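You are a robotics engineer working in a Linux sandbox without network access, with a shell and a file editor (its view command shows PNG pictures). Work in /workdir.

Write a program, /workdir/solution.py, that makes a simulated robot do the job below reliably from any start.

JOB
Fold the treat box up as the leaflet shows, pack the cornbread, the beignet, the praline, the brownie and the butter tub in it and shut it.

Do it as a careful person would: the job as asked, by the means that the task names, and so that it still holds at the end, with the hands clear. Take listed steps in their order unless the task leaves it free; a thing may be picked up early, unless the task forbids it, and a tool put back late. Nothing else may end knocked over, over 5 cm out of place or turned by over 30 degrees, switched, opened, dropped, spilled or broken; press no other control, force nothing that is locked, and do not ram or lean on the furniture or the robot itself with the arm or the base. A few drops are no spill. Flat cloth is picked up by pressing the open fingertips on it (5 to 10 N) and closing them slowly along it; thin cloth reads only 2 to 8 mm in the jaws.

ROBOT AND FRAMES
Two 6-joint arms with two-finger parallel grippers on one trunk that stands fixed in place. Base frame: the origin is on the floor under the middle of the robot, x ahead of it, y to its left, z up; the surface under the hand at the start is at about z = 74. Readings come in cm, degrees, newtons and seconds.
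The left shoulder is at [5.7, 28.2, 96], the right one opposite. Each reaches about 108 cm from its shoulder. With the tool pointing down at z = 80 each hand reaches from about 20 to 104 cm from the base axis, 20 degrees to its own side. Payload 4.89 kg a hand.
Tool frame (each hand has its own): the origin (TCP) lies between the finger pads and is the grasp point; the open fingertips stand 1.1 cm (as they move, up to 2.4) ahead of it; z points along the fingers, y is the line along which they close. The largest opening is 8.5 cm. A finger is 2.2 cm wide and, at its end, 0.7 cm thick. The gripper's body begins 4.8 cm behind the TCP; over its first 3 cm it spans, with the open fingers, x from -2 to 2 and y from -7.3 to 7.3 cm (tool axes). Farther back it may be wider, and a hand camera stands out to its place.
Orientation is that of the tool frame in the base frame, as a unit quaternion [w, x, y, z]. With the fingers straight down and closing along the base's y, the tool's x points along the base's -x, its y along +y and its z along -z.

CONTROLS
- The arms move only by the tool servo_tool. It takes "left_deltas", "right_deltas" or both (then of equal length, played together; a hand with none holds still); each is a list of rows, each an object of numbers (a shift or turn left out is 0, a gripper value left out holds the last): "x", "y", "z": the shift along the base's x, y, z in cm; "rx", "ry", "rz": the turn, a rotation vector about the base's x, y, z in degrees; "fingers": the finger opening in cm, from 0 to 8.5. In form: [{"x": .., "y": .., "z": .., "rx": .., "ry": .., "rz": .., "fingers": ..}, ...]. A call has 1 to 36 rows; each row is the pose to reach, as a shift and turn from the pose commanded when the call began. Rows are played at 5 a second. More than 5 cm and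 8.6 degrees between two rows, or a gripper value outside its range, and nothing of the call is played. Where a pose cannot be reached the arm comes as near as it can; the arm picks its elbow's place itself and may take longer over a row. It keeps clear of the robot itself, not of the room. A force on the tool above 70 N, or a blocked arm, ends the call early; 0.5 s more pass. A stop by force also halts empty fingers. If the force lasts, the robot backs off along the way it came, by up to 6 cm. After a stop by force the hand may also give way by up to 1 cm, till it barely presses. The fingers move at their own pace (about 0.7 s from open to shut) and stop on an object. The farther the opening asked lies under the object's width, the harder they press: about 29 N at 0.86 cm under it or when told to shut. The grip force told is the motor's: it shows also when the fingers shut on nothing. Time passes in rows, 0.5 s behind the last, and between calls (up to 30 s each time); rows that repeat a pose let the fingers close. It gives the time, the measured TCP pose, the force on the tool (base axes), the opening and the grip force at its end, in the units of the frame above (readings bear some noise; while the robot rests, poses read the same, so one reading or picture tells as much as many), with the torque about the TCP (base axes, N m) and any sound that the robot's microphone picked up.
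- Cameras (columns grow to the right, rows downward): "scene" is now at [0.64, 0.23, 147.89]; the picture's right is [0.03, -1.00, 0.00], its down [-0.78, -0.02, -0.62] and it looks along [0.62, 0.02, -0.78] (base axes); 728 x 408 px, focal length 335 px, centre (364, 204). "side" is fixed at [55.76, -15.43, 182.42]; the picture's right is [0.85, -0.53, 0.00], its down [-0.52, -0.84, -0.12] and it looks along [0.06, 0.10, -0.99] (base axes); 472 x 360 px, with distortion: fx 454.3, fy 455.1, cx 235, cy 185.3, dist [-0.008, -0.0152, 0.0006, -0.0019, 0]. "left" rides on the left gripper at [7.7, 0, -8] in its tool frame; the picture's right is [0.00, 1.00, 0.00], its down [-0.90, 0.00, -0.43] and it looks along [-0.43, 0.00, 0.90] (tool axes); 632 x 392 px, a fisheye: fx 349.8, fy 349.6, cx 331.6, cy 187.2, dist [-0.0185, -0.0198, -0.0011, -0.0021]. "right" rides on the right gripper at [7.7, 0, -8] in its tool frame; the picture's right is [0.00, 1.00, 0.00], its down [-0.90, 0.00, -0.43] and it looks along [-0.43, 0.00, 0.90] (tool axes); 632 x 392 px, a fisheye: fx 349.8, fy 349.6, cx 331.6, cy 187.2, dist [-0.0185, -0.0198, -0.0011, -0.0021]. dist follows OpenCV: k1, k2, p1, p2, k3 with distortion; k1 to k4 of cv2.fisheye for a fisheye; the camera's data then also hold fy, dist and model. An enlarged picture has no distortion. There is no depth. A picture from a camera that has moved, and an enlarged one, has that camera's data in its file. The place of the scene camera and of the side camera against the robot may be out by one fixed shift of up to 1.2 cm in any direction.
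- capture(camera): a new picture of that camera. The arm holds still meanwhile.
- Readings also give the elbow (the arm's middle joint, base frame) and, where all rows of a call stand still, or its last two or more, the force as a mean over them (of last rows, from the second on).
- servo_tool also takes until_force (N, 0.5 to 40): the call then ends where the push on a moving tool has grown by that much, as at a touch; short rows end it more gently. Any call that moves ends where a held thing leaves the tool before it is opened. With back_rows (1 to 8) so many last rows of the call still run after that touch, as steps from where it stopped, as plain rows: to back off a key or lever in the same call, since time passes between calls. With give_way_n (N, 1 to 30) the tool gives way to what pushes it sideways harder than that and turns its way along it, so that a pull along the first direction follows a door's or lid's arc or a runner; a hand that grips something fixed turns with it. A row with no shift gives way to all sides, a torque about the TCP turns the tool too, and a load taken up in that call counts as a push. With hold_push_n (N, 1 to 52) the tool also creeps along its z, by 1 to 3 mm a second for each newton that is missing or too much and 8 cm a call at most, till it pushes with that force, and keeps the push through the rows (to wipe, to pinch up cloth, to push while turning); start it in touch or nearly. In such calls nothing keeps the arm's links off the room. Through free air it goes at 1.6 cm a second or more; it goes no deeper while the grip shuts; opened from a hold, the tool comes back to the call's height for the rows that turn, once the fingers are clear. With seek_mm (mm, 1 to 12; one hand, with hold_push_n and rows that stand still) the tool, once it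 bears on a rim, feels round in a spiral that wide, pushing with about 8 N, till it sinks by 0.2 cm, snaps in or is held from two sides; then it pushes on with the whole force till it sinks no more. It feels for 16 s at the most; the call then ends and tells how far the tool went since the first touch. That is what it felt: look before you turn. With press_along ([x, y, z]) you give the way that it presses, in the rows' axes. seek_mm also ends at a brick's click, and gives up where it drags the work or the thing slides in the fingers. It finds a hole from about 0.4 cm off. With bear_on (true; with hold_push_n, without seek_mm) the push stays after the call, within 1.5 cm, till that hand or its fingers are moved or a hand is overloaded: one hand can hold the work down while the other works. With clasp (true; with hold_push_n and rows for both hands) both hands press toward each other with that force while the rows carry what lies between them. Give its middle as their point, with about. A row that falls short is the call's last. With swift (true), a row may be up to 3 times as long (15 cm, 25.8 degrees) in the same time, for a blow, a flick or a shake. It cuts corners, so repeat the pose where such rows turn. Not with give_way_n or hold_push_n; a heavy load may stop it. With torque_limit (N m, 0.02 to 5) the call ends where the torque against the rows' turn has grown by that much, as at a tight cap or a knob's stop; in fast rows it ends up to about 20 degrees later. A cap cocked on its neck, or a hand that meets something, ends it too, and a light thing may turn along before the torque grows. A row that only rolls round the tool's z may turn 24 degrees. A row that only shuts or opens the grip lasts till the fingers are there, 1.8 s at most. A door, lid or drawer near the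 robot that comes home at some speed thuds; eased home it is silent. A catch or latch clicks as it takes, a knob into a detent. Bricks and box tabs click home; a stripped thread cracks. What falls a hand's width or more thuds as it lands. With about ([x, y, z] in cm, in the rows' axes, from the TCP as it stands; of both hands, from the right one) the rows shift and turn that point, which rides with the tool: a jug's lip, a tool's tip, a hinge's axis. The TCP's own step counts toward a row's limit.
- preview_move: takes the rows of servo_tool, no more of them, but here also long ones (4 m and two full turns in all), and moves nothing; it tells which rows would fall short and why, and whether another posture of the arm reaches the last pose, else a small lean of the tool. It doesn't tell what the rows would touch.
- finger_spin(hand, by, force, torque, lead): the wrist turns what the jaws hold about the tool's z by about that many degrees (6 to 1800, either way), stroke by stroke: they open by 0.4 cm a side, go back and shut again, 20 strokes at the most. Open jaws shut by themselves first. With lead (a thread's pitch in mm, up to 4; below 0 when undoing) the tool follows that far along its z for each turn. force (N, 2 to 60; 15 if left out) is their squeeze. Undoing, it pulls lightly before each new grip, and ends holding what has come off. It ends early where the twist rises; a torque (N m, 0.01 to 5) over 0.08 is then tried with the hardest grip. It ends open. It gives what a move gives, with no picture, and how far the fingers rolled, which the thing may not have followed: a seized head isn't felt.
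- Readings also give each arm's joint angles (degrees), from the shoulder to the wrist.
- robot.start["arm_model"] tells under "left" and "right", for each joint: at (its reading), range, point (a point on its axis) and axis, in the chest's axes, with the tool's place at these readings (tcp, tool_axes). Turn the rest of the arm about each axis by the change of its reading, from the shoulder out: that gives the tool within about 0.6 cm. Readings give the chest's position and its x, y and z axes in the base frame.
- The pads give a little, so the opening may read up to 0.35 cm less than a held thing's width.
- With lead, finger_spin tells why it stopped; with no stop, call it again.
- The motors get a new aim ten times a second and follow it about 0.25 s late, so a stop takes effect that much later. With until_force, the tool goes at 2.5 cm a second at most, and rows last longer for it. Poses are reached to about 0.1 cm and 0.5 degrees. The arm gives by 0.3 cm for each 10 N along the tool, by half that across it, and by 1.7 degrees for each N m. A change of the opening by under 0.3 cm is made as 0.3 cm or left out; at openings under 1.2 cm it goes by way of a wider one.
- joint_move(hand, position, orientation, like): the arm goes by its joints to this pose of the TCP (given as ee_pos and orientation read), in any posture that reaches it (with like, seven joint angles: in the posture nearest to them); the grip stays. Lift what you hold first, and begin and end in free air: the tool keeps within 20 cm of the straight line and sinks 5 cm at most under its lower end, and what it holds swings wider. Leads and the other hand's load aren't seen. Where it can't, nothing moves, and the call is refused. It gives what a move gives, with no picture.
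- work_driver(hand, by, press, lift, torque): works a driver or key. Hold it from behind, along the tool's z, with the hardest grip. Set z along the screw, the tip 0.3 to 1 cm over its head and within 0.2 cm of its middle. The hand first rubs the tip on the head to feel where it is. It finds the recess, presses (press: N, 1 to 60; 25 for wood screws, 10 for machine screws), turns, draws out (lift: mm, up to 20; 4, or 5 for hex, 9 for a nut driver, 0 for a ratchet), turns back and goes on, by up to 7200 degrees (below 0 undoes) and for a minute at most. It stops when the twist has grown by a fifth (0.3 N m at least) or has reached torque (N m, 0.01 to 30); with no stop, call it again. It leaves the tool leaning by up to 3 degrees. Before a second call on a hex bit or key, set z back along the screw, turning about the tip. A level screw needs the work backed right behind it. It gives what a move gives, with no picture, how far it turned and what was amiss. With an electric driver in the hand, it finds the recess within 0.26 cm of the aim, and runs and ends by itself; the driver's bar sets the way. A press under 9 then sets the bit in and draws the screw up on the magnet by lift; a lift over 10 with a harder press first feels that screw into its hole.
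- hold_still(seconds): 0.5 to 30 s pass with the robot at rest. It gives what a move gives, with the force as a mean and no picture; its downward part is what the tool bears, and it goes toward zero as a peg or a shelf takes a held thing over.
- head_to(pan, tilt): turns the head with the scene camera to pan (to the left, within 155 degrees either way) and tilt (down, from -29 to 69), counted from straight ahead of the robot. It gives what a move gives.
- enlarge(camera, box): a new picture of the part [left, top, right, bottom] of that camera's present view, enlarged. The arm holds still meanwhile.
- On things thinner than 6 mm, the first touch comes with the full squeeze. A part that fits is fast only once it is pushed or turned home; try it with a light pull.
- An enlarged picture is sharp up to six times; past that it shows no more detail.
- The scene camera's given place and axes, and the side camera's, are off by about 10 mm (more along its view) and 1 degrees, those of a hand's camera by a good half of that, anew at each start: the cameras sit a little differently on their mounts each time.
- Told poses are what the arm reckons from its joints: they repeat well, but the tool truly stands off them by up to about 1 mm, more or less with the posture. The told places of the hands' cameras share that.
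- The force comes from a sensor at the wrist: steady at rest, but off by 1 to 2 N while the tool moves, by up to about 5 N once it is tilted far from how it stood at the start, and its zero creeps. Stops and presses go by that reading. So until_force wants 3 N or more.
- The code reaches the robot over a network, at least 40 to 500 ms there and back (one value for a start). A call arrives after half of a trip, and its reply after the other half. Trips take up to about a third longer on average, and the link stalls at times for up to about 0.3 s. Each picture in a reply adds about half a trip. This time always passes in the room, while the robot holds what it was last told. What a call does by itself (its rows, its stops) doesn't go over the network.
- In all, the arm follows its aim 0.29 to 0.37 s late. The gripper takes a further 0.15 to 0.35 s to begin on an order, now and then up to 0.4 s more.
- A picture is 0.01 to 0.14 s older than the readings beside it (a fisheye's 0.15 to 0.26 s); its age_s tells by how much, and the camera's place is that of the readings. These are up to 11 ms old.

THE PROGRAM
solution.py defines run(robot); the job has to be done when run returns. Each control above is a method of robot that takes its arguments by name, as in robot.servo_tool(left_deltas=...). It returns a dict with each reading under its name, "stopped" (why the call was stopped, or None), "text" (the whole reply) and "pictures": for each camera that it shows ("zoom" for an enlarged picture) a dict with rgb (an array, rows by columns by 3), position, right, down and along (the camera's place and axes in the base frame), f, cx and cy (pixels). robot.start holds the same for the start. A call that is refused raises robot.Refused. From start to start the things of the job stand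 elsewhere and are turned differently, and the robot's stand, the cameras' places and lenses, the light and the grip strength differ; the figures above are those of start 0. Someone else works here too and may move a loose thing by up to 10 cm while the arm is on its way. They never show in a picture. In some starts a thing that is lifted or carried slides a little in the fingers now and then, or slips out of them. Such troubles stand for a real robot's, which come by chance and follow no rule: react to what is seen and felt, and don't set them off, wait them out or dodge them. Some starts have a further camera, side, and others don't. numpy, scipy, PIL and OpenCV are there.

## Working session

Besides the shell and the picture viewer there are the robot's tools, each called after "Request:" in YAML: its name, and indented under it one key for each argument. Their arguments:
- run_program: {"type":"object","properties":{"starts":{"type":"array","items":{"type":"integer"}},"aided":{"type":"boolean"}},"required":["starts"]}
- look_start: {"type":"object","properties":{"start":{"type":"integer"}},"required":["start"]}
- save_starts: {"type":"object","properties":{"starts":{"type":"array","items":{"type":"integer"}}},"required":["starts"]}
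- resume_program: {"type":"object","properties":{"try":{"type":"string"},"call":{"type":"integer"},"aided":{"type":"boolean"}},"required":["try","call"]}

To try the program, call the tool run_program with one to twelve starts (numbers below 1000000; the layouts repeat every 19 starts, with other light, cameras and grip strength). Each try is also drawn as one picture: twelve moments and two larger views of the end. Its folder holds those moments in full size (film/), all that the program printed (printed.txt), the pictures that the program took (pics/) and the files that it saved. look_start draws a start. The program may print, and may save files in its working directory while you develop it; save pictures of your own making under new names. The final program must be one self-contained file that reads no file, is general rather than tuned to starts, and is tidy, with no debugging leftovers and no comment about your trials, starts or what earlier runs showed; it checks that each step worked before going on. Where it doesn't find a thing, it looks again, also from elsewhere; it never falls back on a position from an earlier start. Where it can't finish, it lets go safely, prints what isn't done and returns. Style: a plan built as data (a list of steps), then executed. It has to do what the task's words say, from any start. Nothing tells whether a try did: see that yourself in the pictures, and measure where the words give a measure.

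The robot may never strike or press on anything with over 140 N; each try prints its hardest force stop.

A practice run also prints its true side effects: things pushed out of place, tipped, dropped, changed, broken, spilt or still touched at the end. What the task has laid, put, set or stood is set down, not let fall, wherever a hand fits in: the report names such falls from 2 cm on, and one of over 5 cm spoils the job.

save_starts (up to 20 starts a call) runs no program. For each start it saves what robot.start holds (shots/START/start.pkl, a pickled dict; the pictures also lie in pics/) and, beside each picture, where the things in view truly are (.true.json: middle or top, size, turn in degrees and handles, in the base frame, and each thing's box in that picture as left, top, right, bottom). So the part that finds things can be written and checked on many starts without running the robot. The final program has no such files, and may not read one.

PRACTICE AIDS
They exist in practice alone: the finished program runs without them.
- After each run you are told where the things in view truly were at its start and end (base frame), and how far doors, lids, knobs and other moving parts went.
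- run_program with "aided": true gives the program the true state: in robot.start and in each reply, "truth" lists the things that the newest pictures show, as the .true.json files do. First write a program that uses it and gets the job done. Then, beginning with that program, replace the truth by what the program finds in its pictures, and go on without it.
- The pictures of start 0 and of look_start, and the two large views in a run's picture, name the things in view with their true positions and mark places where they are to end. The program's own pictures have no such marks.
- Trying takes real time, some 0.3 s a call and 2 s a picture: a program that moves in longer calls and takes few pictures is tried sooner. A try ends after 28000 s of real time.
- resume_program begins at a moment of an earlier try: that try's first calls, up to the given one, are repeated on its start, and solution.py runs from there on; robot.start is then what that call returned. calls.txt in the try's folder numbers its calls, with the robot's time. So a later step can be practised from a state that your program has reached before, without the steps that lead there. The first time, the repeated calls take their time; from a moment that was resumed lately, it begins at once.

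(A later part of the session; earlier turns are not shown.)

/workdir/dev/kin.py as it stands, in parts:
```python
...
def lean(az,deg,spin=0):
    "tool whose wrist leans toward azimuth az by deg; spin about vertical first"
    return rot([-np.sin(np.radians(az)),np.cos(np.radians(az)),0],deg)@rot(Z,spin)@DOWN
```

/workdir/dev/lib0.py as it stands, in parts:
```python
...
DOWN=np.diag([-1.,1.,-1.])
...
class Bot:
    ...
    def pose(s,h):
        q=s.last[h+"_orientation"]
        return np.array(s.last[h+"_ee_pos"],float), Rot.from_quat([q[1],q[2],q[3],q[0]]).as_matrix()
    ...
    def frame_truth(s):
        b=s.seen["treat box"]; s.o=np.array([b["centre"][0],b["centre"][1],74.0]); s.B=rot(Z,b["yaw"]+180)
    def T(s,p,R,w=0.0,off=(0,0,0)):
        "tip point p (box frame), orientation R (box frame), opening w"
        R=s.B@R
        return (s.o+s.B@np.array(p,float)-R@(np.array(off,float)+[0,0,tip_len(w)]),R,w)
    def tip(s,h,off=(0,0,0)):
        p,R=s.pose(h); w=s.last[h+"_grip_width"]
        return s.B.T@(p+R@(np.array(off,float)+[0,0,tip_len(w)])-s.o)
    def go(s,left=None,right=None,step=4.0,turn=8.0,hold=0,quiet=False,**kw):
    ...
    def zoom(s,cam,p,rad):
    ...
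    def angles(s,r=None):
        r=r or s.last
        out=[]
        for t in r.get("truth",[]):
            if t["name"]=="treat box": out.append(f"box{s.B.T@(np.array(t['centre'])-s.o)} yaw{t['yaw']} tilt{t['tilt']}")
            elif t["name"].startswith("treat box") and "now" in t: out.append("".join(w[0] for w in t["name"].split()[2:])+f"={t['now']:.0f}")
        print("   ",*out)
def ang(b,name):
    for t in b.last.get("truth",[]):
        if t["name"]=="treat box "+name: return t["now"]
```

```bash
cd /workdir; ls; ls dev; cat dev/lib0.py; cat dev/kin.py; cat dev/mk.sh
```

```text
dev
pics
runs
shots
solution.py
start0
cam.py
e1.py
e2.py
e3.py
geo.py
kin.py
lib0.py
mk.sh
mont.py
probe.pkl
rect.py
t.py
top.py
import json, time
import numpy as np, cv2
from scipy.spatial.transform import Rotation as Rot, Slerp
np.set_printoptions(precision=2, suppress=True, linewidth=200)
HANDS=("left","right")
def unit(v):
    v=np.asarray(v,float); return v/np.linalg.norm(v)
def rot(axis,deg): return Rot.from_rotvec(unit(axis)*np.radians(deg)).as_matrix()
X,Y,Z=np.eye(3)
DOWN=np.diag([-1.,1.,-1.])
def tip_len(w): return np.sqrt(5.715**2-(w/2-0.6)**2)-3.26
class Bot:
    def __init__(s,robot):
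        s.r=robot; s.last=robot.start; s.cmd={}; s.w={}; s.n=0
        for h in HANDS:
            s.cmd[h]=s.pose(h); s.w[h]=float(np.clip(s.last[h+"_grip_width"],0,8.5))
        s.o=np.zeros(3); s.B=np.eye(3); s.seen={}
        s.note(s.last)
    def note(s,r):
        for t in r.get("truth",[]): s.seen[t["name"]]=t
    def pose(s,h):
        q=s.last[h+"_orientation"]
        return np.array(s.last[h+"_ee_pos"],float), Rot.from_quat([q[1],q[2],q[3],q[0]]).as_matrix()
    def force(s,h): return s.B.T@np.array(s.last.get(h+"_mean force",s.last[h+"_wrist_force"]))
    def frame_truth(s):
        b=s.seen["treat box"]; s.o=np.array([b["centre"][0],b["centre"][1],74.0]); s.B=rot(Z,b["yaw"]+180)
    def T(s,p,R,w=0.0,off=(0,0,0)):
        "tip point p (box frame), orientation R (box frame), opening w"
        R=s.B@R
        return (s.o+s.B@np.array(p,float)-R@(np.array(off,float)+[0,0,tip_len(w)]),R,w)
    def tip(s,h,off=(0,0,0)):
        p,R=s.pose(h); w=s.last[h+"_grip_width"]
        return s.B.T@(p+R@(np.array(off,float)+[0,0,tip_len(w)])-s.o)
    def go(s,left=None,right=None,step=4.0,turn=8.0,hold=0,quiet=False,**kw):
        paths={h:(p if isinstance(p,list) else [p]) for h,p in (("left",left),("right",right)) if p is not None}
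        n=max(len(p) for p in paths.values())
        prev={h:(*s.cmd[h],s.w[h]) for h in paths}; rows={h:[] for h in paths}
        for i in range(n):
            k=1; nxt={h:p[min(i,len(p)-1)] for h,p in paths.items()}
            for h in paths:
                a,b=prev[h],nxt[h]
                k=max(k,int(np.ceil(np.linalg.norm(b[0]-a[0])/step-1e-6)),int(np.ceil(np.degrees(Rot.from_matrix(b[1]@a[1].T).magnitude())/turn-1e-6)))
            for h in paths:
                a,b=prev[h],nxt[h]; rv=Rot.from_matrix(b[1]@a[1].T).as_rotvec()
                for j in range(1,k+1):
                    f=j/k; rows[h].append((a[0]+f*(b[0]-a[0]),Rot.from_rotvec(f*rv).as_matrix()@a[1],a[2]+f*(b[2]-a[2])))
            prev=nxt
        for h in paths: rows[h]+= [rows[h][-1]]*hold
        m=len(next(iter(rows.values())))
        for i in range(0,m,36):
            args={}
            for h in paths:
                p0,R0=s.cmd[h]; L=[]
                for p,R,w in rows[h][i:i+36]:
                    d=p-p0; rv=np.degrees(Rot.from_matrix(R@R0.T).as_rotvec())
                    L.append(dict(x=d[0],y=d[1],z=d[2],rx=rv[0],ry=rv[1],rz=rv[2],fingers=w))
                args[h+"_deltas"]=[{k:float(v) for k,v in r.items()} for r in L]
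            r=s.r.servo_tool(**args,**kw); s.last=r; s.n+=1; s.note(r)
            for h in paths:
                p,R,w=rows[h][i:i+36][-1]; s.w[h]=w
                s.cmd[h]=(p,R)
                if r["stopped"] or "hold_push_n" in kw or "out of reach" in r["text"]: s.cmd[h]=s.pose(h)
            extra=[l for l in r["text"].split("\n") if not any(k in l for k in ("_ee_pos","_orientation","_wrist_","_grip_w","_finger_f","_joint a","_elbow","chest ","head pan","joints allow","mean force")) and not l.startswith("t:")]
            extra=[l.replace("the force on the tool changed by as much as was asked; the commanded pose now lies on the row's line, as far along as the tool got","touch").replace("_still pressing with","P")[:170] for l in extra]
            if not quiet or extra:
                print(f"#{s.n} t{r['t']}",*[f"{h[0]}:tip{s.tip(h)} F{s.force(h)} e{np.linalg.norm(s.pose(h)[0]-s.cmd[h][0]):.2f} w{r[h+'_grip_width']}" for h in paths],*extra)
            if "out of reach" in r["text"] or "leant" in r["text"]: raise SystemExit
            if r["stopped"]: break
        return r
    def still(s,t=0.5):
        s.last=s.r.hold_still(seconds=t); s.n+=1; s.note(s.last)
    def zoom(s,cam,p,rad):
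        c=s.cams[cam] if hasattr(s,"cams") and cam in s.cams else None
        if c is None or cam in HANDS:
            r=s.r.capture(camera=cam); s.n+=1; c=r["pictures"][cam]
            if not hasattr(s,"cams"): s.cams={}
            s.cams[cam]=c
        d=s.o+s.B@np.array(p,float)-c["position"]; z=d@c["along"]
        u=c["cx"]+c["f"]*(d@c["right"])/z; v=c["cy"]+c["f"]*(d@c["down"])/z; k=rad*c["f"]/z
        H,W=c["rgb"].shape[:2]
        r=s.r.enlarge(camera=cam,box=[int(max(0,u-k*W/H)),int(max(0,v-k)),int(min(W,u+k*W/H)),int(min(H,v+k))]); s.n+=1; s.note(r)
        return r
    def angles(s,r=None):
        r=r or s.last
        out=[]
        for t in r.get("truth",[]):
            if t["name"]=="treat box": out.append(f"box{s.B.T@(np.array(t['centre'])-s.o)} yaw{t['yaw']} tilt{t['tilt']}")
            elif t["name"].startswith("treat box") and "now" in t: out.append("".join(w[0] for w in t["name"].split()[2:])+f"={t['now']:.0f}")
        print("   ",*out)
def ang(b,name):
    for t in b.last.get("truth",[]):
        if t["name"]=="treat box "+name: return t["now"]
MIRROR=np.diag([1.,-1.,1.])
def arm(hand,p,R):
    """Joint angles and link points of the arm with its TCP at (p,R); None if out of reach."""
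    M=MIRROR if hand=="left" else np.eye(3)
    p=M@p; zt=M@R[:,2]; xt=M@R[:,0]; b=np.array([6.,-42.,96.])
    W=p-24.21*zt; v=W-b; r=np.hypot(v[0],v[1])
    if r<=13.5: return None
    q1=np.arctan2(v[1],v[0])-np.arcsin(13.4/r)
    e=np.array([np.cos(q1),np.sin(q1),0]); n=np.array([-e[1],e[0],0])
    al=np.arcsin(np.clip(-zt@n,-1,1)); u=-(zt+np.sin(al)*n)/np.cos(al)
    ph=np.arctan2(u@e,u[2]); d=np.cos(ph)*e-np.sin(ph)*Z
    P5=W-10*d; a,h=(P5-b)@e,(P5-b)[2]
    c=(a*a+h*h-42.5**2-39.2**2)/(2*42.5*39.2)
    if abs(c)>1: return None
    q3=np.arccos(c); q2=np.arctan2(a,h)-np.arctan2(39.2*np.sin(q3),42.5+39.2*c)
    q6=np.arctan2(np.cross(-d,xt)@zt,-d@xt)
    E=b+0.7*n+42.5*(np.sin(q2)*e+np.cos(q2)*Z)
    q=np.degrees([q1,q2,q3,q2+q3-ph,al+np.pi/2,q6])
    return q,[M@k for k in (b+13.8*n,E+13.1*n,E,P5-12.7*n,P5,W)]
def capsules(hand,p,R,w=0):
    s=arm(hand,p,R)
    if s is None: return None
    S,E2,E,P4,P5,W=s[1]; zt=R[:,2]; xt=R[:,0]; yt=R[:,1]; n=unit(P5-P4); d=unit(W-P5)
    k=4.2+w*0.25
    return [(S,E2,5.5),(E2,E,5.8),(E,P4,4.2),(P4-2*n,P5,4.2),(P5-d,W+d,4.2),(W-2*zt,p-9*zt,4.2),
            (p-4.5*zt-k*yt,p-4.5*zt+k*yt,2.2),(p-9*zt-6.5*xt,p-9*zt+8*xt,2.4),(p-3*zt,p+1.5*zt,1.3+w/2)]
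def balls(caps):
    P=[];r=[]
    for a,b,rad in caps:
        n=int(np.linalg.norm(b-a)/2.5)+2
        P.append(np.linspace(a,b,n)); r+= [rad]*n
    return np.vstack(P),np.array(r)
def gap(A,B):
    return (np.linalg.norm(A[0][:,None]-B[0][None],axis=2)-A[1][:,None]-B[1][None]).min()
def leaflet_gap(A,centre,yaw):
    L=(A[0]-[centre[0],centre[1],74])@rot(Z,yaw+90)
    a=np.array([-9.6,0]); b=np.array([7.0,26.5]); q=L[:,[0,2]]
    t=np.clip((q-a)@(b-a)/((b-a)@(b-a)),0,1); d=np.linalg.norm(q-a-t[:,None]*(b-a),axis=1)
    behind=(q[:,1]<26.5)&((q-a)@[26.5,-16.6]>0); d[behind]=0
    return (np.hypot(d,np.maximum(np.abs(L[:,1])-21,0))-A[1]).min()
def lean(az,deg,spin=0):
    "tool whose wrist leans toward azimuth az by deg; spin about vertical first"
    return rot([-np.sin(np.radians(az)),np.cos(np.radians(az)),0],deg)@rot(Z,spin)@DOWN
#!/bin/bash
cat "$@" > /workdir/solution.py
```

```bash
cd /workdir; cat dev/e3.py; cat dev/cam.py; cat dev/mont.py; ls -d */ ; ls tries 2>/dev/null | tail -30
```

```text
import pickle
def rows(p0,R0,p,R,n=36):
    rv=np.degrees(Rot.from_matrix(R@R0.T).as_rotvec()); d=p-p0
    return [dict(zip(("x","y","z","rx","ry","rz"),map(float,np.r_[d,rv]*k/n))) for k in range(1,n+1)]
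def run(robot):
    b=Bot(robot); b.o=np.array([0,0,74.])
    b.go(left=b.T((40,40,40),DOWN),right=b.T((48,-20,15),DOWN),quiet=True)
    b.go(right=b.T((48,-20,1),DOWN,8.5),hold=2,quiet=True)
    b.go(right=b.T((48,-20,-1),DOWN,8.5),step=0.15,until_force=5)
    b.go(right=[b.T((48,-20,b.tip("right")[2]),DOWN,8.5)]*4,hold_push_n=18)
    z=b.tip("right")[2]
    b.go(right=b.T((45,-25,z),DOWN,8.5),step=1,turn=2,hold_push_n=18,hold=2); b.angles()
    b.go(right=b.T((45,-25,z),rot(Z,15)@DOWN,8.5),step=1,turn=2,hold_push_n=18,hold=2); b.angles()
    b.go(right=b.T((48,-20,z),rot(Z,15)@DOWN,8.5),step=0.3,turn=2,hold_push_n=30,hold=2); b.angles()
    b.go(right=b.T((45,-25,z),rot(Z,15)@DOWN,8.5),step=3,turn=2,hold=2); b.angles()
    b.go(right=b.T((45,-25,5),DOWN,0))
    b.go(right=b.T((45,-30,15),DOWN,0),quiet=True)
    rng=np.random.default_rng(0); data=[]
    def rl(m): return lean(rng.uniform(0,360),rng.uniform(0,m),rng.uniform(-130,130))
    for k in range(200):
        a=rng.uniform(-60,90); r=rng.uniform(10,28)
        p=np.array([6+r*np.cos(np.radians(a)),-42+r*np.sin(np.radians(a)),rng.uniform(76,90)]); R=rl(45)
        t=robot.preview_move(right_deltas=rows(*b.cmd["right"],p,R))["text"]
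        data.append(({"right":(b.cmd["right"],(p,R)),"left":(b.cmd["left"],b.cmd["left"])},t))
    b.go(left=b.T((35,0,30),lean(120,10),0),right=b.T((45,-35,20),DOWN,0),quiet=True)
    for k in range(250):
        c=np.array([rng.uniform(36,55),rng.uniform(-35,-15),77])
        pl=c+np.r_[rng.uniform(-5,5),rng.uniform(-2,3),rng.uniform(0,3)]; pr=c+np.r_[rng.uniform(-5,5),rng.uniform(-3,2),rng.uniform(0,3)]
        Rl=lean(rng.uniform(40,180),rng.uniform(0,40),rng.uniform(-130,130)); Rr=rl(15)
        t=robot.preview_move(right_deltas=rows(*b.cmd["right"],pr,Rr),left_deltas=rows(*b.cmd["left"],pl,Rl))["text"]
        data.append(({"right":(b.cmd["right"],(pr,Rr)),"left":(b.cmd["left"],(pl,Rl))},t))
    pickle.dump(data,open("probe.pkl","wb"))
import json,cv2,numpy as np,pickle
def project(c,P):
    D=np.asarray(P,float)-np.array(c['position']); x=D@np.array(c['right']); y=D@np.array(c['down']); z=D@np.array(c['along'])
    fy=c.get('fy',c['f'])
    if c.get('model')=='fisheye':
        r=np.hypot(x,y)+1e-9; t=np.arctan2(r,z); k=c['dist']; td=t*(1+k[0]*t**2+k[1]*t**4+k[2]*t**6+k[3]*t**8)
        return c['cx']+c['f']*td*x/r, c['cy']+fy*td*y/r
    x=x/z;y=y/z
    if 'dist' in c:
        k1,k2,p1,p2,k3=c['dist']; r2=x*x+y*y; g=1+k1*r2+k2*r2**2+k3*r2**3
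        x,y=x*g+2*p1*x*y+p2*(r2+2*x*x), y*g+p1*(r2+2*y*y)+2*p2*x*y
    return c['cx']+c['f']*x, c['cy']+fy*y
def load(i):
    s=pickle.load(open(f'/workdir/shots/{i}/start.pkl','rb')); th={}
    for c in s['pictures']:
        for t in json.load(open(f'/workdir/shots/{i}/pics/000_{c}.true.json'))['things']: th[t['name']]=t
    return s,th
import sys,glob
from PIL import Image, ImageDraw
d=sorted(glob.glob('/workdir/runs/*'))[-1] if sys.argv[1]=='last' else glob.glob(f'/workdir/runs/{sys.argv[1]}*')[0]
pat=sys.argv[2]; cols=int(sys.argv[3]); 
fs=sorted(glob.glob(f'{d}/pics/*{pat}.png')); fs=[f for f in fs if '/000_' not in f]
if len(sys.argv)>4: fs=eval('fs['+sys.argv[4]+']')
sc=float(sys.argv[5]) if len(sys.argv)>5 else 1
ims=[Image.open(f) for f in fs]; ims=[i.resize((int(i.width*sc),int(i.height*sc)),Image.LANCZOS) for i in ims]
w=max(i.width for i in ims);h=max(i.height for i in ims)
W=Image.new('RGB',(w*cols,h*((len(ims)+cols-1)//cols)))
for j,im in enumerate(ims):
    ImageDraw.Draw(im).text((3,3),fs[j].split('/')[-1],fill=(255,255,0)); W.paste(im,((j%cols)*w,(j//cols)*h))
W.save('/tmp/a.png'); print(d,len(fs),W.size)
dev/
pics/
runs/
shots/
start0/
```

```bash
cd /workdir; ls runs; ls start0/pics; cat dev/e2.py; ls runs/010*; cat runs/010*/calls.txt | cut -c1-150 | head -40
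```

```text
002_start0
003_start9
004_start9
005_start9
006_start9
007_start3
008_start5
009_start5
010_start5
011_start5
012_start9
013_start9
000_left.json
000_left.png
000_right.json
000_right.png
000_scene.json
000_scene.png
000_side.json
000_side.png
def run(robot):
    b=Bot(robot); b.o=np.array([69.1,-23.1,74.]); b.B=rot(Z,-2)
    RR=lean(180,15)
    b.go(right=b.T((-15,-2,7),DOWN),quiet=True)
    def P(a,r=4.2): 
        "leading lower edge of the fingertip on the outer face"
        a=np.radians(a); p=np.array((-8.6-r*np.cos(a)-0.1*np.sin(a),-3,0.1+r*np.sin(a)-0.1*np.cos(a)))
        return b.T(p,RR,0,off=(-1.1,0,0))
    b.go(right=[b.T((-16,-3,4),RR),P(25)],quiet=True)
    a0=25
    for a1,hold in ((90,0),(90,20),(110,0),(130,0),(150,0),(165,0),(175,0),(175,20)):
        b.go(right=[P(a) for a in np.linspace(a0,a1,12)],hold=3,quiet=True); a=ang(b,"right side"); f=b.force("right")
        if hold: b.still(hold); print(f,b.force("right"))
        a0=a1*0.5-12
        b.go(right=[P(a) for a in np.linspace(a1,a0,8)],hold=2,quiet=True); print("   ",a1,"held",a,"free",ang(b,"right side"),f-b.force("right"))
    b.still(20); b.angles()
    b.zoom("scene",(-8,0,2),14)
calls.txt
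film
film.png
pics
printed.txt
solution.py
1 2.6 s servo_tool
2 4.7 s servo_tool
3 6.5 s servo_tool
4 8.3 s servo_tool
5 10.1 s servo_tool
6 12.3 s servo_tool
7 13.8 s servo_tool
8 13.8 s capture
9 13.9 s enlarge
10 15.1 s servo_tool
11 18.4 s servo_tool
12 19.6 s servo_tool
13 21.0 s servo_tool
14 22.6 s hold_still
15 25.1 s hold_still
16 26.4 s servo_tool
17 29.9 s hold_still
18 30.9 s servo_tool
19 33.4 s servo_tool
20 35.2 s servo_tool
21 37.6 s servo_tool
22 39.5 s servo_tool
23 41.9 s servo_tool
24 43.7 s servo_tool
25 46.2 s servo_tool
26 48.0 s servo_tool
27 50.4 s servo_tool
28 52.3 s servo_tool
29 54.7 s servo_tool
30 56.5 s servo_tool
31 59.0 s servo_tool
32 60.8 s servo_tool
33 81.3 s hold_still
34 81.4 s capture
35 81.5 s enlarge
```

View /workdir/start0/pics/000_side.png

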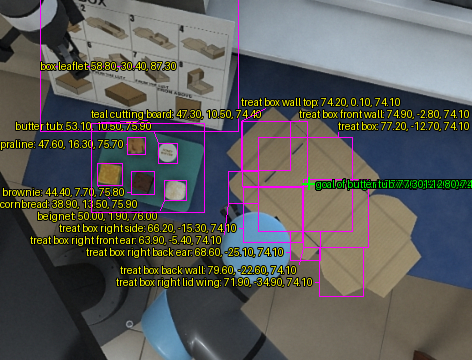

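View /workdir/shots/3/pics/000_scene.png

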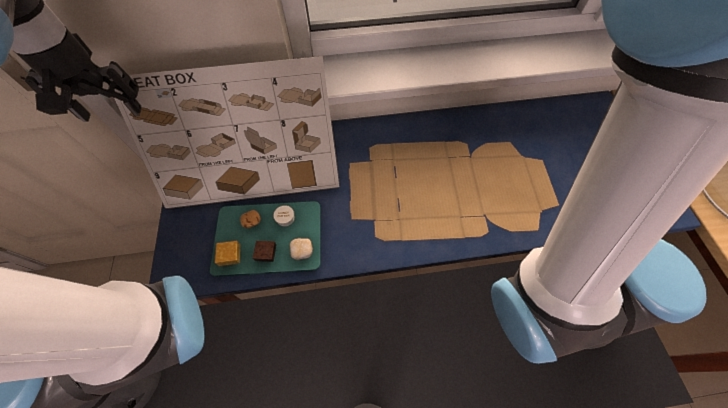

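```bash
cd /workdir; cat > dev/ops0.py <<'EOF'
def V(*a): return np.array(a,float)
def hold(b,h,xy,R,push=14,z=0.19):
    b.go(**{h:[b.T((*xy,z+9),R),b.T((*xy,z+1.6),R)]},quiet=True)
    b.go(**{h:b.T((*xy,z-0.6),R)},step=0.2,until_force=4,quiet=True)
    b.go(**{h:[(*b.cmd[h],0)]*5},hold_push_n=push,press_along=[0,0,-1],bear_on=True,quiet=True)
def unhold(b,h,up=9):
    p,R=b.pose(h); b.cmd[h]=(p,R)
    b.go(**{h:[(p+[0,0,1],R,b.w[h]),(p+[0,0,up],R,b.w[h])]},quiet=True)
def flap(b,h,hinge,out,L,R,final,name,pre=0.12):
    "friction lift of a flat flap, then push it over"
    hinge=V(*hinge,0); out=V(*out,0); reach=1.1*abs(R[:,0]@out)+0.65*abs(R[:,1]@out)
    def P(r,z): return b.T(hinge+out*(r+reach)+Z*z,R)
    b.go(**{h:[P(L+0.8,8),P(L+0.8,0.6)]},quiet=True)
    b.go(**{h:P(L+0.8,-0.5)},step=0.1,until_force=3,quiet=True)
    z0=b.tip(h)[2]
    b.go(**{h:P(L-0.6,z0)},step=0.1,until_force=4)
    e=(b.tip(h)-hinge)@out-reach
    def edge(a,drop,pre): a=np.radians(a); return P(e-pre-L*(1-np.cos(a)),z0+max(0,L*np.sin(a)-drop))
    b.go(**{h:[edge(0,0,pre)]+[edge(a,0,pre+0.5*np.radians(a)) for a in (5,12,19,25)]},hold=1); b.angles()
    b.go(**{h:[P(e+0.4,z0+1.8),P(e+0.4,z0+0.1)]},quiet=True); print("  free",ang(b,name))
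    b.go(**{h:P(e-0.6,z0+0.1)},step=0.1,until_force=4)
    e2=(b.tip(h)-hinge)@out-reach
    path=[edge(a,0.3,pre+0.05) for a in (4,10,17,24,31,38,45,52)]
    r=L*0.76
    path+=[P(r*np.cos(a)+0.09*np.sin(a),0.1+r*np.sin(a)-0.09*np.cos(a)) for a in np.radians(np.arange(70,final+1,10))]
    b.go(**{h:path},hold=3); print("  held",ang(b,name))
    back=[P(r*np.cos(a)+0.09*np.sin(a),0.1+r*np.sin(a)-0.09*np.cos(a)) for a in np.radians(np.arange(final,89,-20))]
    b.go(**{h:back+[P(3,r+0.5),P(3,9)]},quiet=True); b.angles()
def ear(b,h,sx,sy,R,side=75,final=150,z=2.8):
    c=V(sx*(8.6+(z+0.7)/np.tan(np.radians(side))),sy*7.23,z); r=4.2
    def P(a,dz=0): a=np.radians(a); return b.T(c+V(-sx*r*np.sin(a),sy*r*np.cos(a),dz),R)
    b.go(**{h:[P(-42,6),P(-42)]},quiet=True)
    b.go(**{h:[P(a) for a in np.linspace(-42,final,14)]},hold=3); b.angles()
    b.go(**{h:[P(a) for a in np.linspace(final,50,5)]+[P(50,6)]},quiet=True); b.angles()
EOF
cat > dev/e4.py <<'EOF'
def run(robot):
    b=Bot(robot); b.frame_truth(); print(b.o)
    RL=lean(120,35)
    b.go(right=b.T((15,-6,14),DOWN),left=b.T((-5,8,20),RL),quiet=True)
    hold(b,"left",(-2,4),RL)
    flap(b,"right",(8.6,-3),(1,0),5.43,DOWN,150,"left side")
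    b.go(right=b.T((0,-12,12),DOWN),quiet=True)
    unhold(b,"left",3); b.frame_truth()
    RL=lean(105,35)
    hold(b,"left",(2,4.5),RL)
    b.go(right=b.T((-16,-6,10),DOWN),quiet=True)
    flap(b,"right",(-8.6,-3),(-1,0),5.43,DOWN,150,"right side")
    b.frame_truth()
    ear(b,"right",-1,-1,DOWN)
    b.zoom("scene",(0,0,2),14)
    b.go(right=b.T((0,-12,10),DOWN),quiet=True)
    ear(b,"right",1,-1,DOWN)
    b.go(right=b.T((0,-20,15),DOWN),quiet=True)
    b.zoom("scene",(0,0,2),14)
EOF
dev/mk.sh dev/lib0.py dev/kin.py dev/ops0.py dev/e4.py
```

```text
(no output)
```

Request:
run_program:
  starts: [5]
  aided: true

```text
start 5: the program ran to its end; ended at 72 s after 37 calls; force stops 1, the hardest at 70 N; side effects: treat box is still touched; picture: runs/014_start5/film.png
truly, at the start (base frame, cm): treat box middle [68.9, -23.1, 74.1], turned 178.0 degrees; cornbread middle [57.0, 21.4, 75.9], turned -86.0 degrees; treat box inside top [68.9, -23.2, 74.2], turned 178.0 degrees; beignet middle [57.0, 5.4, 76.0], turned -87.0 degrees; praline middle [65.2, 17.3, 75.7], turned -70.0 degrees; brownie middle [57.0, 13.4, 75.8], turned -96.0 degrees; butter tub middle [65.2, 9.3, 75.9], turned -90.0 degrees; treat box right side middle [57.6, -22.6, 74.1], turned to -0.0 degrees (shut 90.0, open 0.0); treat box right front ear middle [58.0, -12.5, 74.1], turned to -0.0 degrees (shut 90.0, open 0.0); treat box right back ear middle [57.2, -32.7, 74.1], turned to 0.0 degrees (shut 90.0, open 0.0); treat box front wall middle [69.3, -12.9, 74.1], turned to -0.0 degrees (shut 90.0, open 0.0); box leaflet middle [81.9, 20.5, 87.3], turned -90.0 degrees; treat box wall top middle [69.4, -10.0, 74.1], turned to -0.0 degrees (shut 90.0, open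 0.0); treat box inner wall middle [69.5, -7.1, 74.1], turned to -0.0 degrees (shut 90.0, open 0.0); treat box back wall middle [68.5, -33.3, 74.1], turned to -0.0 degrees (shut 90.0, open 0.0); teal cutting board middle [61.0, 13.4, 74.4], turned -90.0 degrees
truly, at the end (base frame, cm): treat box middle [69.0, -23.2, 74.1], turned 178.0 degrees; cornbread middle [57.0, 21.4, 75.9], turned -86.0 degrees; treat box inside top [69.0, -23.3, 74.2], turned 178.0 degrees; beignet middle [57.0, 5.4, 76.0], turned -87.0 degrees; praline middle [65.2, 17.3, 75.7], turned -70.0 degrees; brownie middle [57.0, 13.4, 75.8], turned -96.0 degrees; butter tub middle [65.2, 9.3, 75.9], turned -90.0 degrees; treat box front wall middle [69.5, -13.0, 74.1], turned to 0.0 degrees (shut 90.0, open 0.0); treat box wall top middle [69.6, -10.1, 74.1], turned to -0.0 degrees (shut 90.0, open 0.0); treat box inner wall middle [69.7, -7.2, 74.1], turned to -0.0 degrees (shut 90.0, open 0.0); treat box left front ear middle [80.7, -13.5, 74.1], turned to 0.0 degrees (shut 90.0, open 0.0); treat box left side middle [80.3, -23.7, 74.1], turned to 0.0 degrees (shut 90.0, open 0.0); treat box right front ear middle [58.2, -12.5, 74.1], turned to 0.0 degrees (shut 90.0, open 0.0); treat box right side middle [57.7, -22.7, 74.1], turned to 0.0 degrees (shut 90.0, open 0.0); treat box back wall middle [68.6, -33.3, 74.1], turned to 0.0 degrees (shut 90.0, open 0.0); treat box lid middle [68.2, -43.1, 74.1], turned to -0.0 degrees (shut 90.0, open 0.0)
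truly, parts that move: treat box right side turns from 90 (shut) to 0 (open) degrees: -0 at the start, -0 to -0 on the way, 0 at the end; treat box right front ear turns from 90 (shut) to 0 (open) degrees: -0 at the start, -0 to -0 on the way, 0 at the end; treat box right back ear turns from 90 (shut) to 0 (open) degrees: 0 at the start, 0 to 0 on the way, 0 at the end; treat box front wall turns from 90 (shut) to 0 (open) degrees: -0 at the start, -0 to -0 on the way, 0 at the end; treat box wall top turns from 90 (shut) to 0 (open) degrees: -0 at the start, -0 to -0 on the way, -0 at the end; treat box inner wall turns from 90 (shut) to 0 (open) degrees: -0 at the start, -0 to -0 on the way, -0 at the end; treat box back wall turns from 90 (shut) to 0 (open) degrees: -0 at the start, -0 to -0 on the way, 0 at the end; treat box left back ear turns from 90 (shut) to 0 (open) degrees: 0 at the start, 0 to 0 on the way, 0 at the end
far: 1, the hardest at 70 N
#19 t37.8 r:tip[-15.95  -3.09   0.49] F[ 0.01 -0.2   0.3 ] e0.14 w0.0 leftP: 14 stops so far: 1, the hardest at 70 N
#20 t39.8 r:tip[-15.99  -3.07  -0.04] F[-1.18 -0.54  2.5 ] e0.00 w0.0 leftP: 14 stops so far: 1, the hardest at 70 N stopped in row 7 (right hand): touch
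#21 t41.4 r:tip[-15.63  -3.06  -0.  ] F[ 0.01 -0.4   0.1 ] e0.00 w0.0 leftP: 14 stops so far: 1, the hardest at 70 N stopped in row 5 (right hand): touch
#22 t43.2 r:tip[-14.79  -2.98   2.24] F[-0.09 -0.4  -0.4 ] e0.03 w0.0 leftP: 14 stops so far: 1, the hardest at 70 N
    box[0.  0.  0.1] yaw178.0 tilt0 fw=0 rs=0 wt=-0 rbe=0 iw=-0 lfe=0 ls=0 rfe=0 bw=0
#23 t44.3 r:tip[-16.04  -3.03  -0.01] F[ 0.31 -0.29  0.7 ] e0.08 w0.0 leftP: 14 stops so far: 1, the hardest at 70 N
  free 0.0
#24 t46.9 r:tip[-15.09  -3.01   0.03] F[-0.38 -0.71  0.  ] e0.07 w0.0 leftP: 14 stops so far: 1, the hardest at 70 N
#25 t51.5 r:tip[-6.17 -2.97  2.16] F[-0.11 -0.23  0.55] e0.09 w0.0 leftP: 14 stops so far: 1, the hardest at 70 N
  held 0.0
#26 t53.6 r:tip[-12.79  -2.98   8.95] F[ 0.41 -0.39 -0.2 ] e0.11 w0.0 leftP: 14 stops so far: 1, the hardest at 70 N
    box[0.  0.  0.1] yaw178.0 tilt0 fw=0 wt=-0 iw=-0 lfe=0 ls=0 rs=0 rbe=0 rfe=0 bw=0
#27 t55.0 r:tip[-12.46 -10.37   2.74] F[ 0.22 -0.59  0.3 ] e0.13 w0.0 leftP: 14 stops so far: 1, the hardest at 70 N
#28 t59.1 r:tip[-7.42 -3.6   2.74] F[ 0.47 -0.5   0.06] e0.07 w0.0 leftP: 14 stops so far: 1, the hardest at 70 N
    box[0.  0.  0.1] yaw178.0 tilt0 fw=0 rs=0 wt=-0 rbe=0 iw=-0 lfe=0 bw=0 ls=0 rfe=0
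#29 t61.1 r:tip[ -6.39 -10.01   8.74] F[ 0.22 -0.59 -0.2 ] e0.13 w0.0 leftP: 14 stops so far: 1, the hardest at 70 N
    box[0.  0.  0.1] yaw178.0 tilt0 fw=0 wt=-0 iw=-0 lfe=0 ls=0 rbe=0 bw=0 rfe=0 rs=0
#32 t62.3 r:tip[  0.02 -12.02   9.98] F[ 0.62 -0.48  0.3 ] e0.05 w0.0 leftP: 14 stops so far: 1, the hardest at 70 N
#33 t64.1 r:tip[ 12.36 -10.37   2.81] F[ 0.12 -0.6   0.8 ] e0.03 w0.0 leftP: 14 stops so far: 1, the hardest at 70 N
#34 t68.2 r:tip[ 7.36 -3.62  2.75] F[ 0.16 -0.73  0.06] e0.10 w0.0 leftP: 14 stops so far: 1, the hardest at 70 N
    box[0.  0.  0.1] yaw178.0 tilt0 fw=0 ls=0 wt=-0 lbe=0 iw=-0 lfe=0 bw=0 rfe=0 rs=0
#35 t70.2 r:tip[ 6.27 -9.93  8.75] F[ 0.32 -0.49  0.5 ] e0.07 w0.0 leftP: 14 stops so far: 1, the hardest at 70 N
    box[0.  0.  0.1] yaw178.0 tilt0 fw=0 wt=-0 iw=-0 lfe=0 ls=0 lbe=0 bw=0 rfe=0 rs=0
#36 t71.6 r:tip[ -0.02 -20.01  14.92] F[ 0.02 -0.6   0.  ] e0.09 w0.0 leftP: 14 stops so far: 1, the hardest at 70 N
```

```bash
cd /workdir; cat $(ls -d runs/* | tail -1)/printed.txt | cut -c1-200 | grep -v "touch$" | head -70
```

```text
[ 68.9 -23.1  74. ]
#4 t9.6 l:tip[-2.02  4.    0.54] F[-3.44  1.62 10.77] e0.00 w0.0 leftP: 14
#5 t11.2 r:tip[16.05 -2.84  3.2 ] F[-1.28 -0.55  2.8 ] e0.00 w0.0 stops so far: 1, the hardest at 70 N stopped in row 4 (right hand): the force on the tool passed its limit at 70 N (the readings are f
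#8 t16.8 r:tip[14.92 -3.07  5.4 ] F[ 0.  -0.1 -0.1] e0.11 w0.0 stops so far: 1, the hardest at 70 N
    box[0.  0.  0.1] yaw178.0 tilt0 fw=0 wt=-0 ls=0 rfe=0 rs=0 lbe=0 iw=-0 lfe=0 bw=0
#9 t17.8 r:tip[16.21 -3.1   3.23] F[ 0.21 -0.19  1.7 ] e0.14 w0.0 stops so far: 1, the hardest at 70 N
  free 0.0
#10 t20.4 r:tip[15.12 -3.13  3.21] F[ 0.11 -0.3   0.2 ] e0.15 w0.0 stops so far: 1, the hardest at 70 N
#11 t25.1 r:tip[ 6.17 -3.1   2.15] F[ 0.38 -0.58  0.64] e0.14 w0.0 stops so far: 1, the hardest at 70 N
  held 0.0
#12 t27.1 r:tip[12.73 -3.09  8.9 ] F[ 0.1 -0.1 -0.7] e0.14 w0.0 stops so far: 1, the hardest at 70 N
    box[0.  0.  0.1] yaw178.0 tilt0 fw=0 wt=-0 rfe=0 rs=0 iw=-0 ls=0 lbe=0 lfe=0 bw=0
#13 t28.6 r:tip[  0.03 -12.1   11.93] F[ 0.5   0.12 -0.4 ] e0.13 w0.0 stops so far: 1, the hardest at 70 N
#14 t29.6 l:tip[-2.04  4.05  3.63] F[-1.1  -0.04  0.5 ] e0.08 w0.0 stops so far: 1, the hardest at 70 N
#15 t31.0 l:tip[2.04 4.52 1.79] F[-1.81  0.24  0.6 ] e0.04 w0.0 stops so far: 1, the hardest at 70 N
#17 t35.0 l:tip[2.03 4.51 0.36] F[-4.26  0.56 10.71] e0.00 w0.0 leftP: 14 stops so far: 1, the hardest at 70 N
#18 t36.6 r:tip[-16.06  -6.08   9.86] F[ 0.42 -0.69 -0.2 ] e0.18 w0.0 leftP: 14 stops so far: 1, the hardest at 70 N
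#19 t37.8 r:tip[-15.95  -3.09   0.49] F[ 0.01 -0.2   0.3 ] e0.14 w0.0 leftP: 14 stops so far: 1, the hardest at 70 N
#22 t43.2 r:tip[-14.79  -2.98   2.24] F[-0.09 -0.4  -0.4 ] e0.03 w0.0 leftP: 14 stops so far: 1, the hardest at 70 N
    box[0.  0.  0.1] yaw178.0 tilt0 fw=0 rs=0 wt=-0 rbe=0 iw=-0 lfe=0 ls=0 rfe=0 bw=0
#23 t44.3 r:tip[-16.04  -3.03  -0.01] F[ 0.31 -0.29  0.7 ] e0.08 w0.0 leftP: 14 stops so far: 1, the hardest at 70 N
  free 0.0
#24 t46.9 r:tip[-15.09  -3.01   0.03] F[-0.38 -0.71  0.  ] e0.07 w0.0 leftP: 14 stops so far: 1, the hardest at 70 N
#25 t51.5 r:tip[-6.17 -2.97  2.16] F[-0.11 -0.23  0.55] e0.09 w0.0 leftP: 14 stops so far: 1, the hardest at 70 N
  held 0.0
#26 t53.6 r:tip[-12.79  -2.98   8.95] F[ 0.41 -0.39 -0.2 ] e0.11 w0.0 leftP: 14 stops so far: 1, the hardest at 70 N
    box[0.  0.  0.1] yaw178.0 tilt0 fw=0 wt=-0 iw=-0 lfe=0 ls=0 rs=0 rbe=0 rfe=0 bw=0
#27 t55.0 r:tip[-12.46 -10.37   2.74] F[ 0.22 -0.59  0.3 ] e0.13 w0.0 leftP: 14 stops so far: 1, the hardest at 70 N
#28 t59.1 r:tip[-7.42 -3.6   2.74] F[ 0.47 -0.5   0.06] e0.07 w0.0 leftP: 14 stops so far: 1, the hardest at 70 N
    box[0.  0.  0.1] yaw178.0 tilt0 fw=0 rs=0 wt=-0 rbe=0 iw=-0 lfe=0 bw=0 ls=0 rfe=0
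#29 t61.1 r:tip[ -6.39 -10.01   8.74] F[ 0.22 -0.59 -0.2 ] e0.13 w0.0 leftP: 14 stops so far: 1, the hardest at 70 N
    box[0.  0.  0.1] yaw178.0 tilt0 fw=0 wt=-0 iw=-0 lfe=0 ls=0 rbe=0 bw=0 rfe=0 rs=0
#32 t62.3 r:tip[  0.02 -12.02   9.98] F[ 0.62 -0.48  0.3 ] e0.05 w0.0 leftP: 14 stops so far: 1, the hardest at 70 N
#33 t64.1 r:tip[ 12.36 -10.37   2.81] F[ 0.12 -0.6   0.8 ] e0.03 w0.0 leftP: 14 stops so far: 1, the hardest at 70 N
#34 t68.2 r:tip[ 7.36 -3.62  2.75] F[ 0.16 -0.73  0.06] e0.10 w0.0 leftP: 14 stops so far: 1, the hardest at 70 N
    box[0.  0.  0.1] yaw178.0 tilt0 fw=0 ls=0 wt=-0 lbe=0 iw=-0 lfe=0 bw=0 rfe=0 rs=0
#35 t70.2 r:tip[ 6.27 -9.93  8.75] F[ 0.32 -0.49  0.5 ] e0.07 w0.0 leftP: 14 stops so far: 1, the hardest at 70 N
    box[0.  0.  0.1] yaw178.0 tilt0 fw=0 wt=-0 iw=-0 lfe=0 ls=0 lbe=0 bw=0 rfe=0 rs=0
#36 t71.6 r:tip[ -0.02 -20.01  14.92] F[ 0.02 -0.6   0.  ] e0.09 w0.0 leftP: 14 stops so far: 1, the hardest at 70 N
```

```bash
cd /workdir; ls -la --time-style=full-iso runs/014_start5 runs/014_start5/film | cut -c30-; grep "^#5" runs/014_start5/printed.txt; python3 - <<'EOF'
from PIL import Image
import glob
fs=sorted(glob.glob('runs/014_start5/film/*'))
print(Image.open(fs[2]).size)
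EOF
```

```text
4096 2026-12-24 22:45:54.432280283 +0000 .
4096 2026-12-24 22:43:00.340272940 +0000 ..
 755 1970-01-01 00:00:00.000000000 +0000 calls.txt
4096 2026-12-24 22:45:54.404280282 +0000 film
2426 1970-01-01 00:00:00.000000000 +0000 film.png
4096 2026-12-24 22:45:16.872589705 +0000 pics
4592 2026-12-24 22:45:15.738038404 +0000 printed.txt
0333 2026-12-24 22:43:00.343140942 +0000 solution.py



96 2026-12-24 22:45:54.404280282 +0000 .
96 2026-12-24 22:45:54.432280283 +0000 ..
34 1970-01-01 00:00:00.000000000 +0000 00_0s.png
48 1970-01-01 00:00:00.000000000 +0000 01_6s.png
14 1970-01-01 00:00:00.000000000 +0000 02_11s.png
23 1970-01-01 00:00:00.000000000 +0000 03_17s.png
20 1970-01-01 00:00:00.000000000 +0000 04_25s.png
70 1970-01-01 00:00:00.000000000 +0000 05_31s.png
12 1970-01-01 00:00:00.000000000 +0000 06_43s.png
51 1970-01-01 00:00:00.000000000 +0000 07_52s.png
46 1970-01-01 00:00:00.000000000 +0000 08_59s.png
88 1970-01-01 00:00:00.000000000 +0000 09_61s.png
35 1970-01-01 00:00:00.000000000 +0000 10_68s.png
28 1970-01-01 00:00:00.000000000 +0000 11_72s.png
#5 t11.2 r:tip[16.05 -2.84  3.2 ] F[-1.28 -0.55  2.8 ] e0.00 w0.0 stops so far: 1, the hardest at 70 N stopped in row 4 (right hand): the force on the tool passed its limit at 70 N (the readings are from after the stop); the commanded pose is now the measured one
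(640, 400)
```

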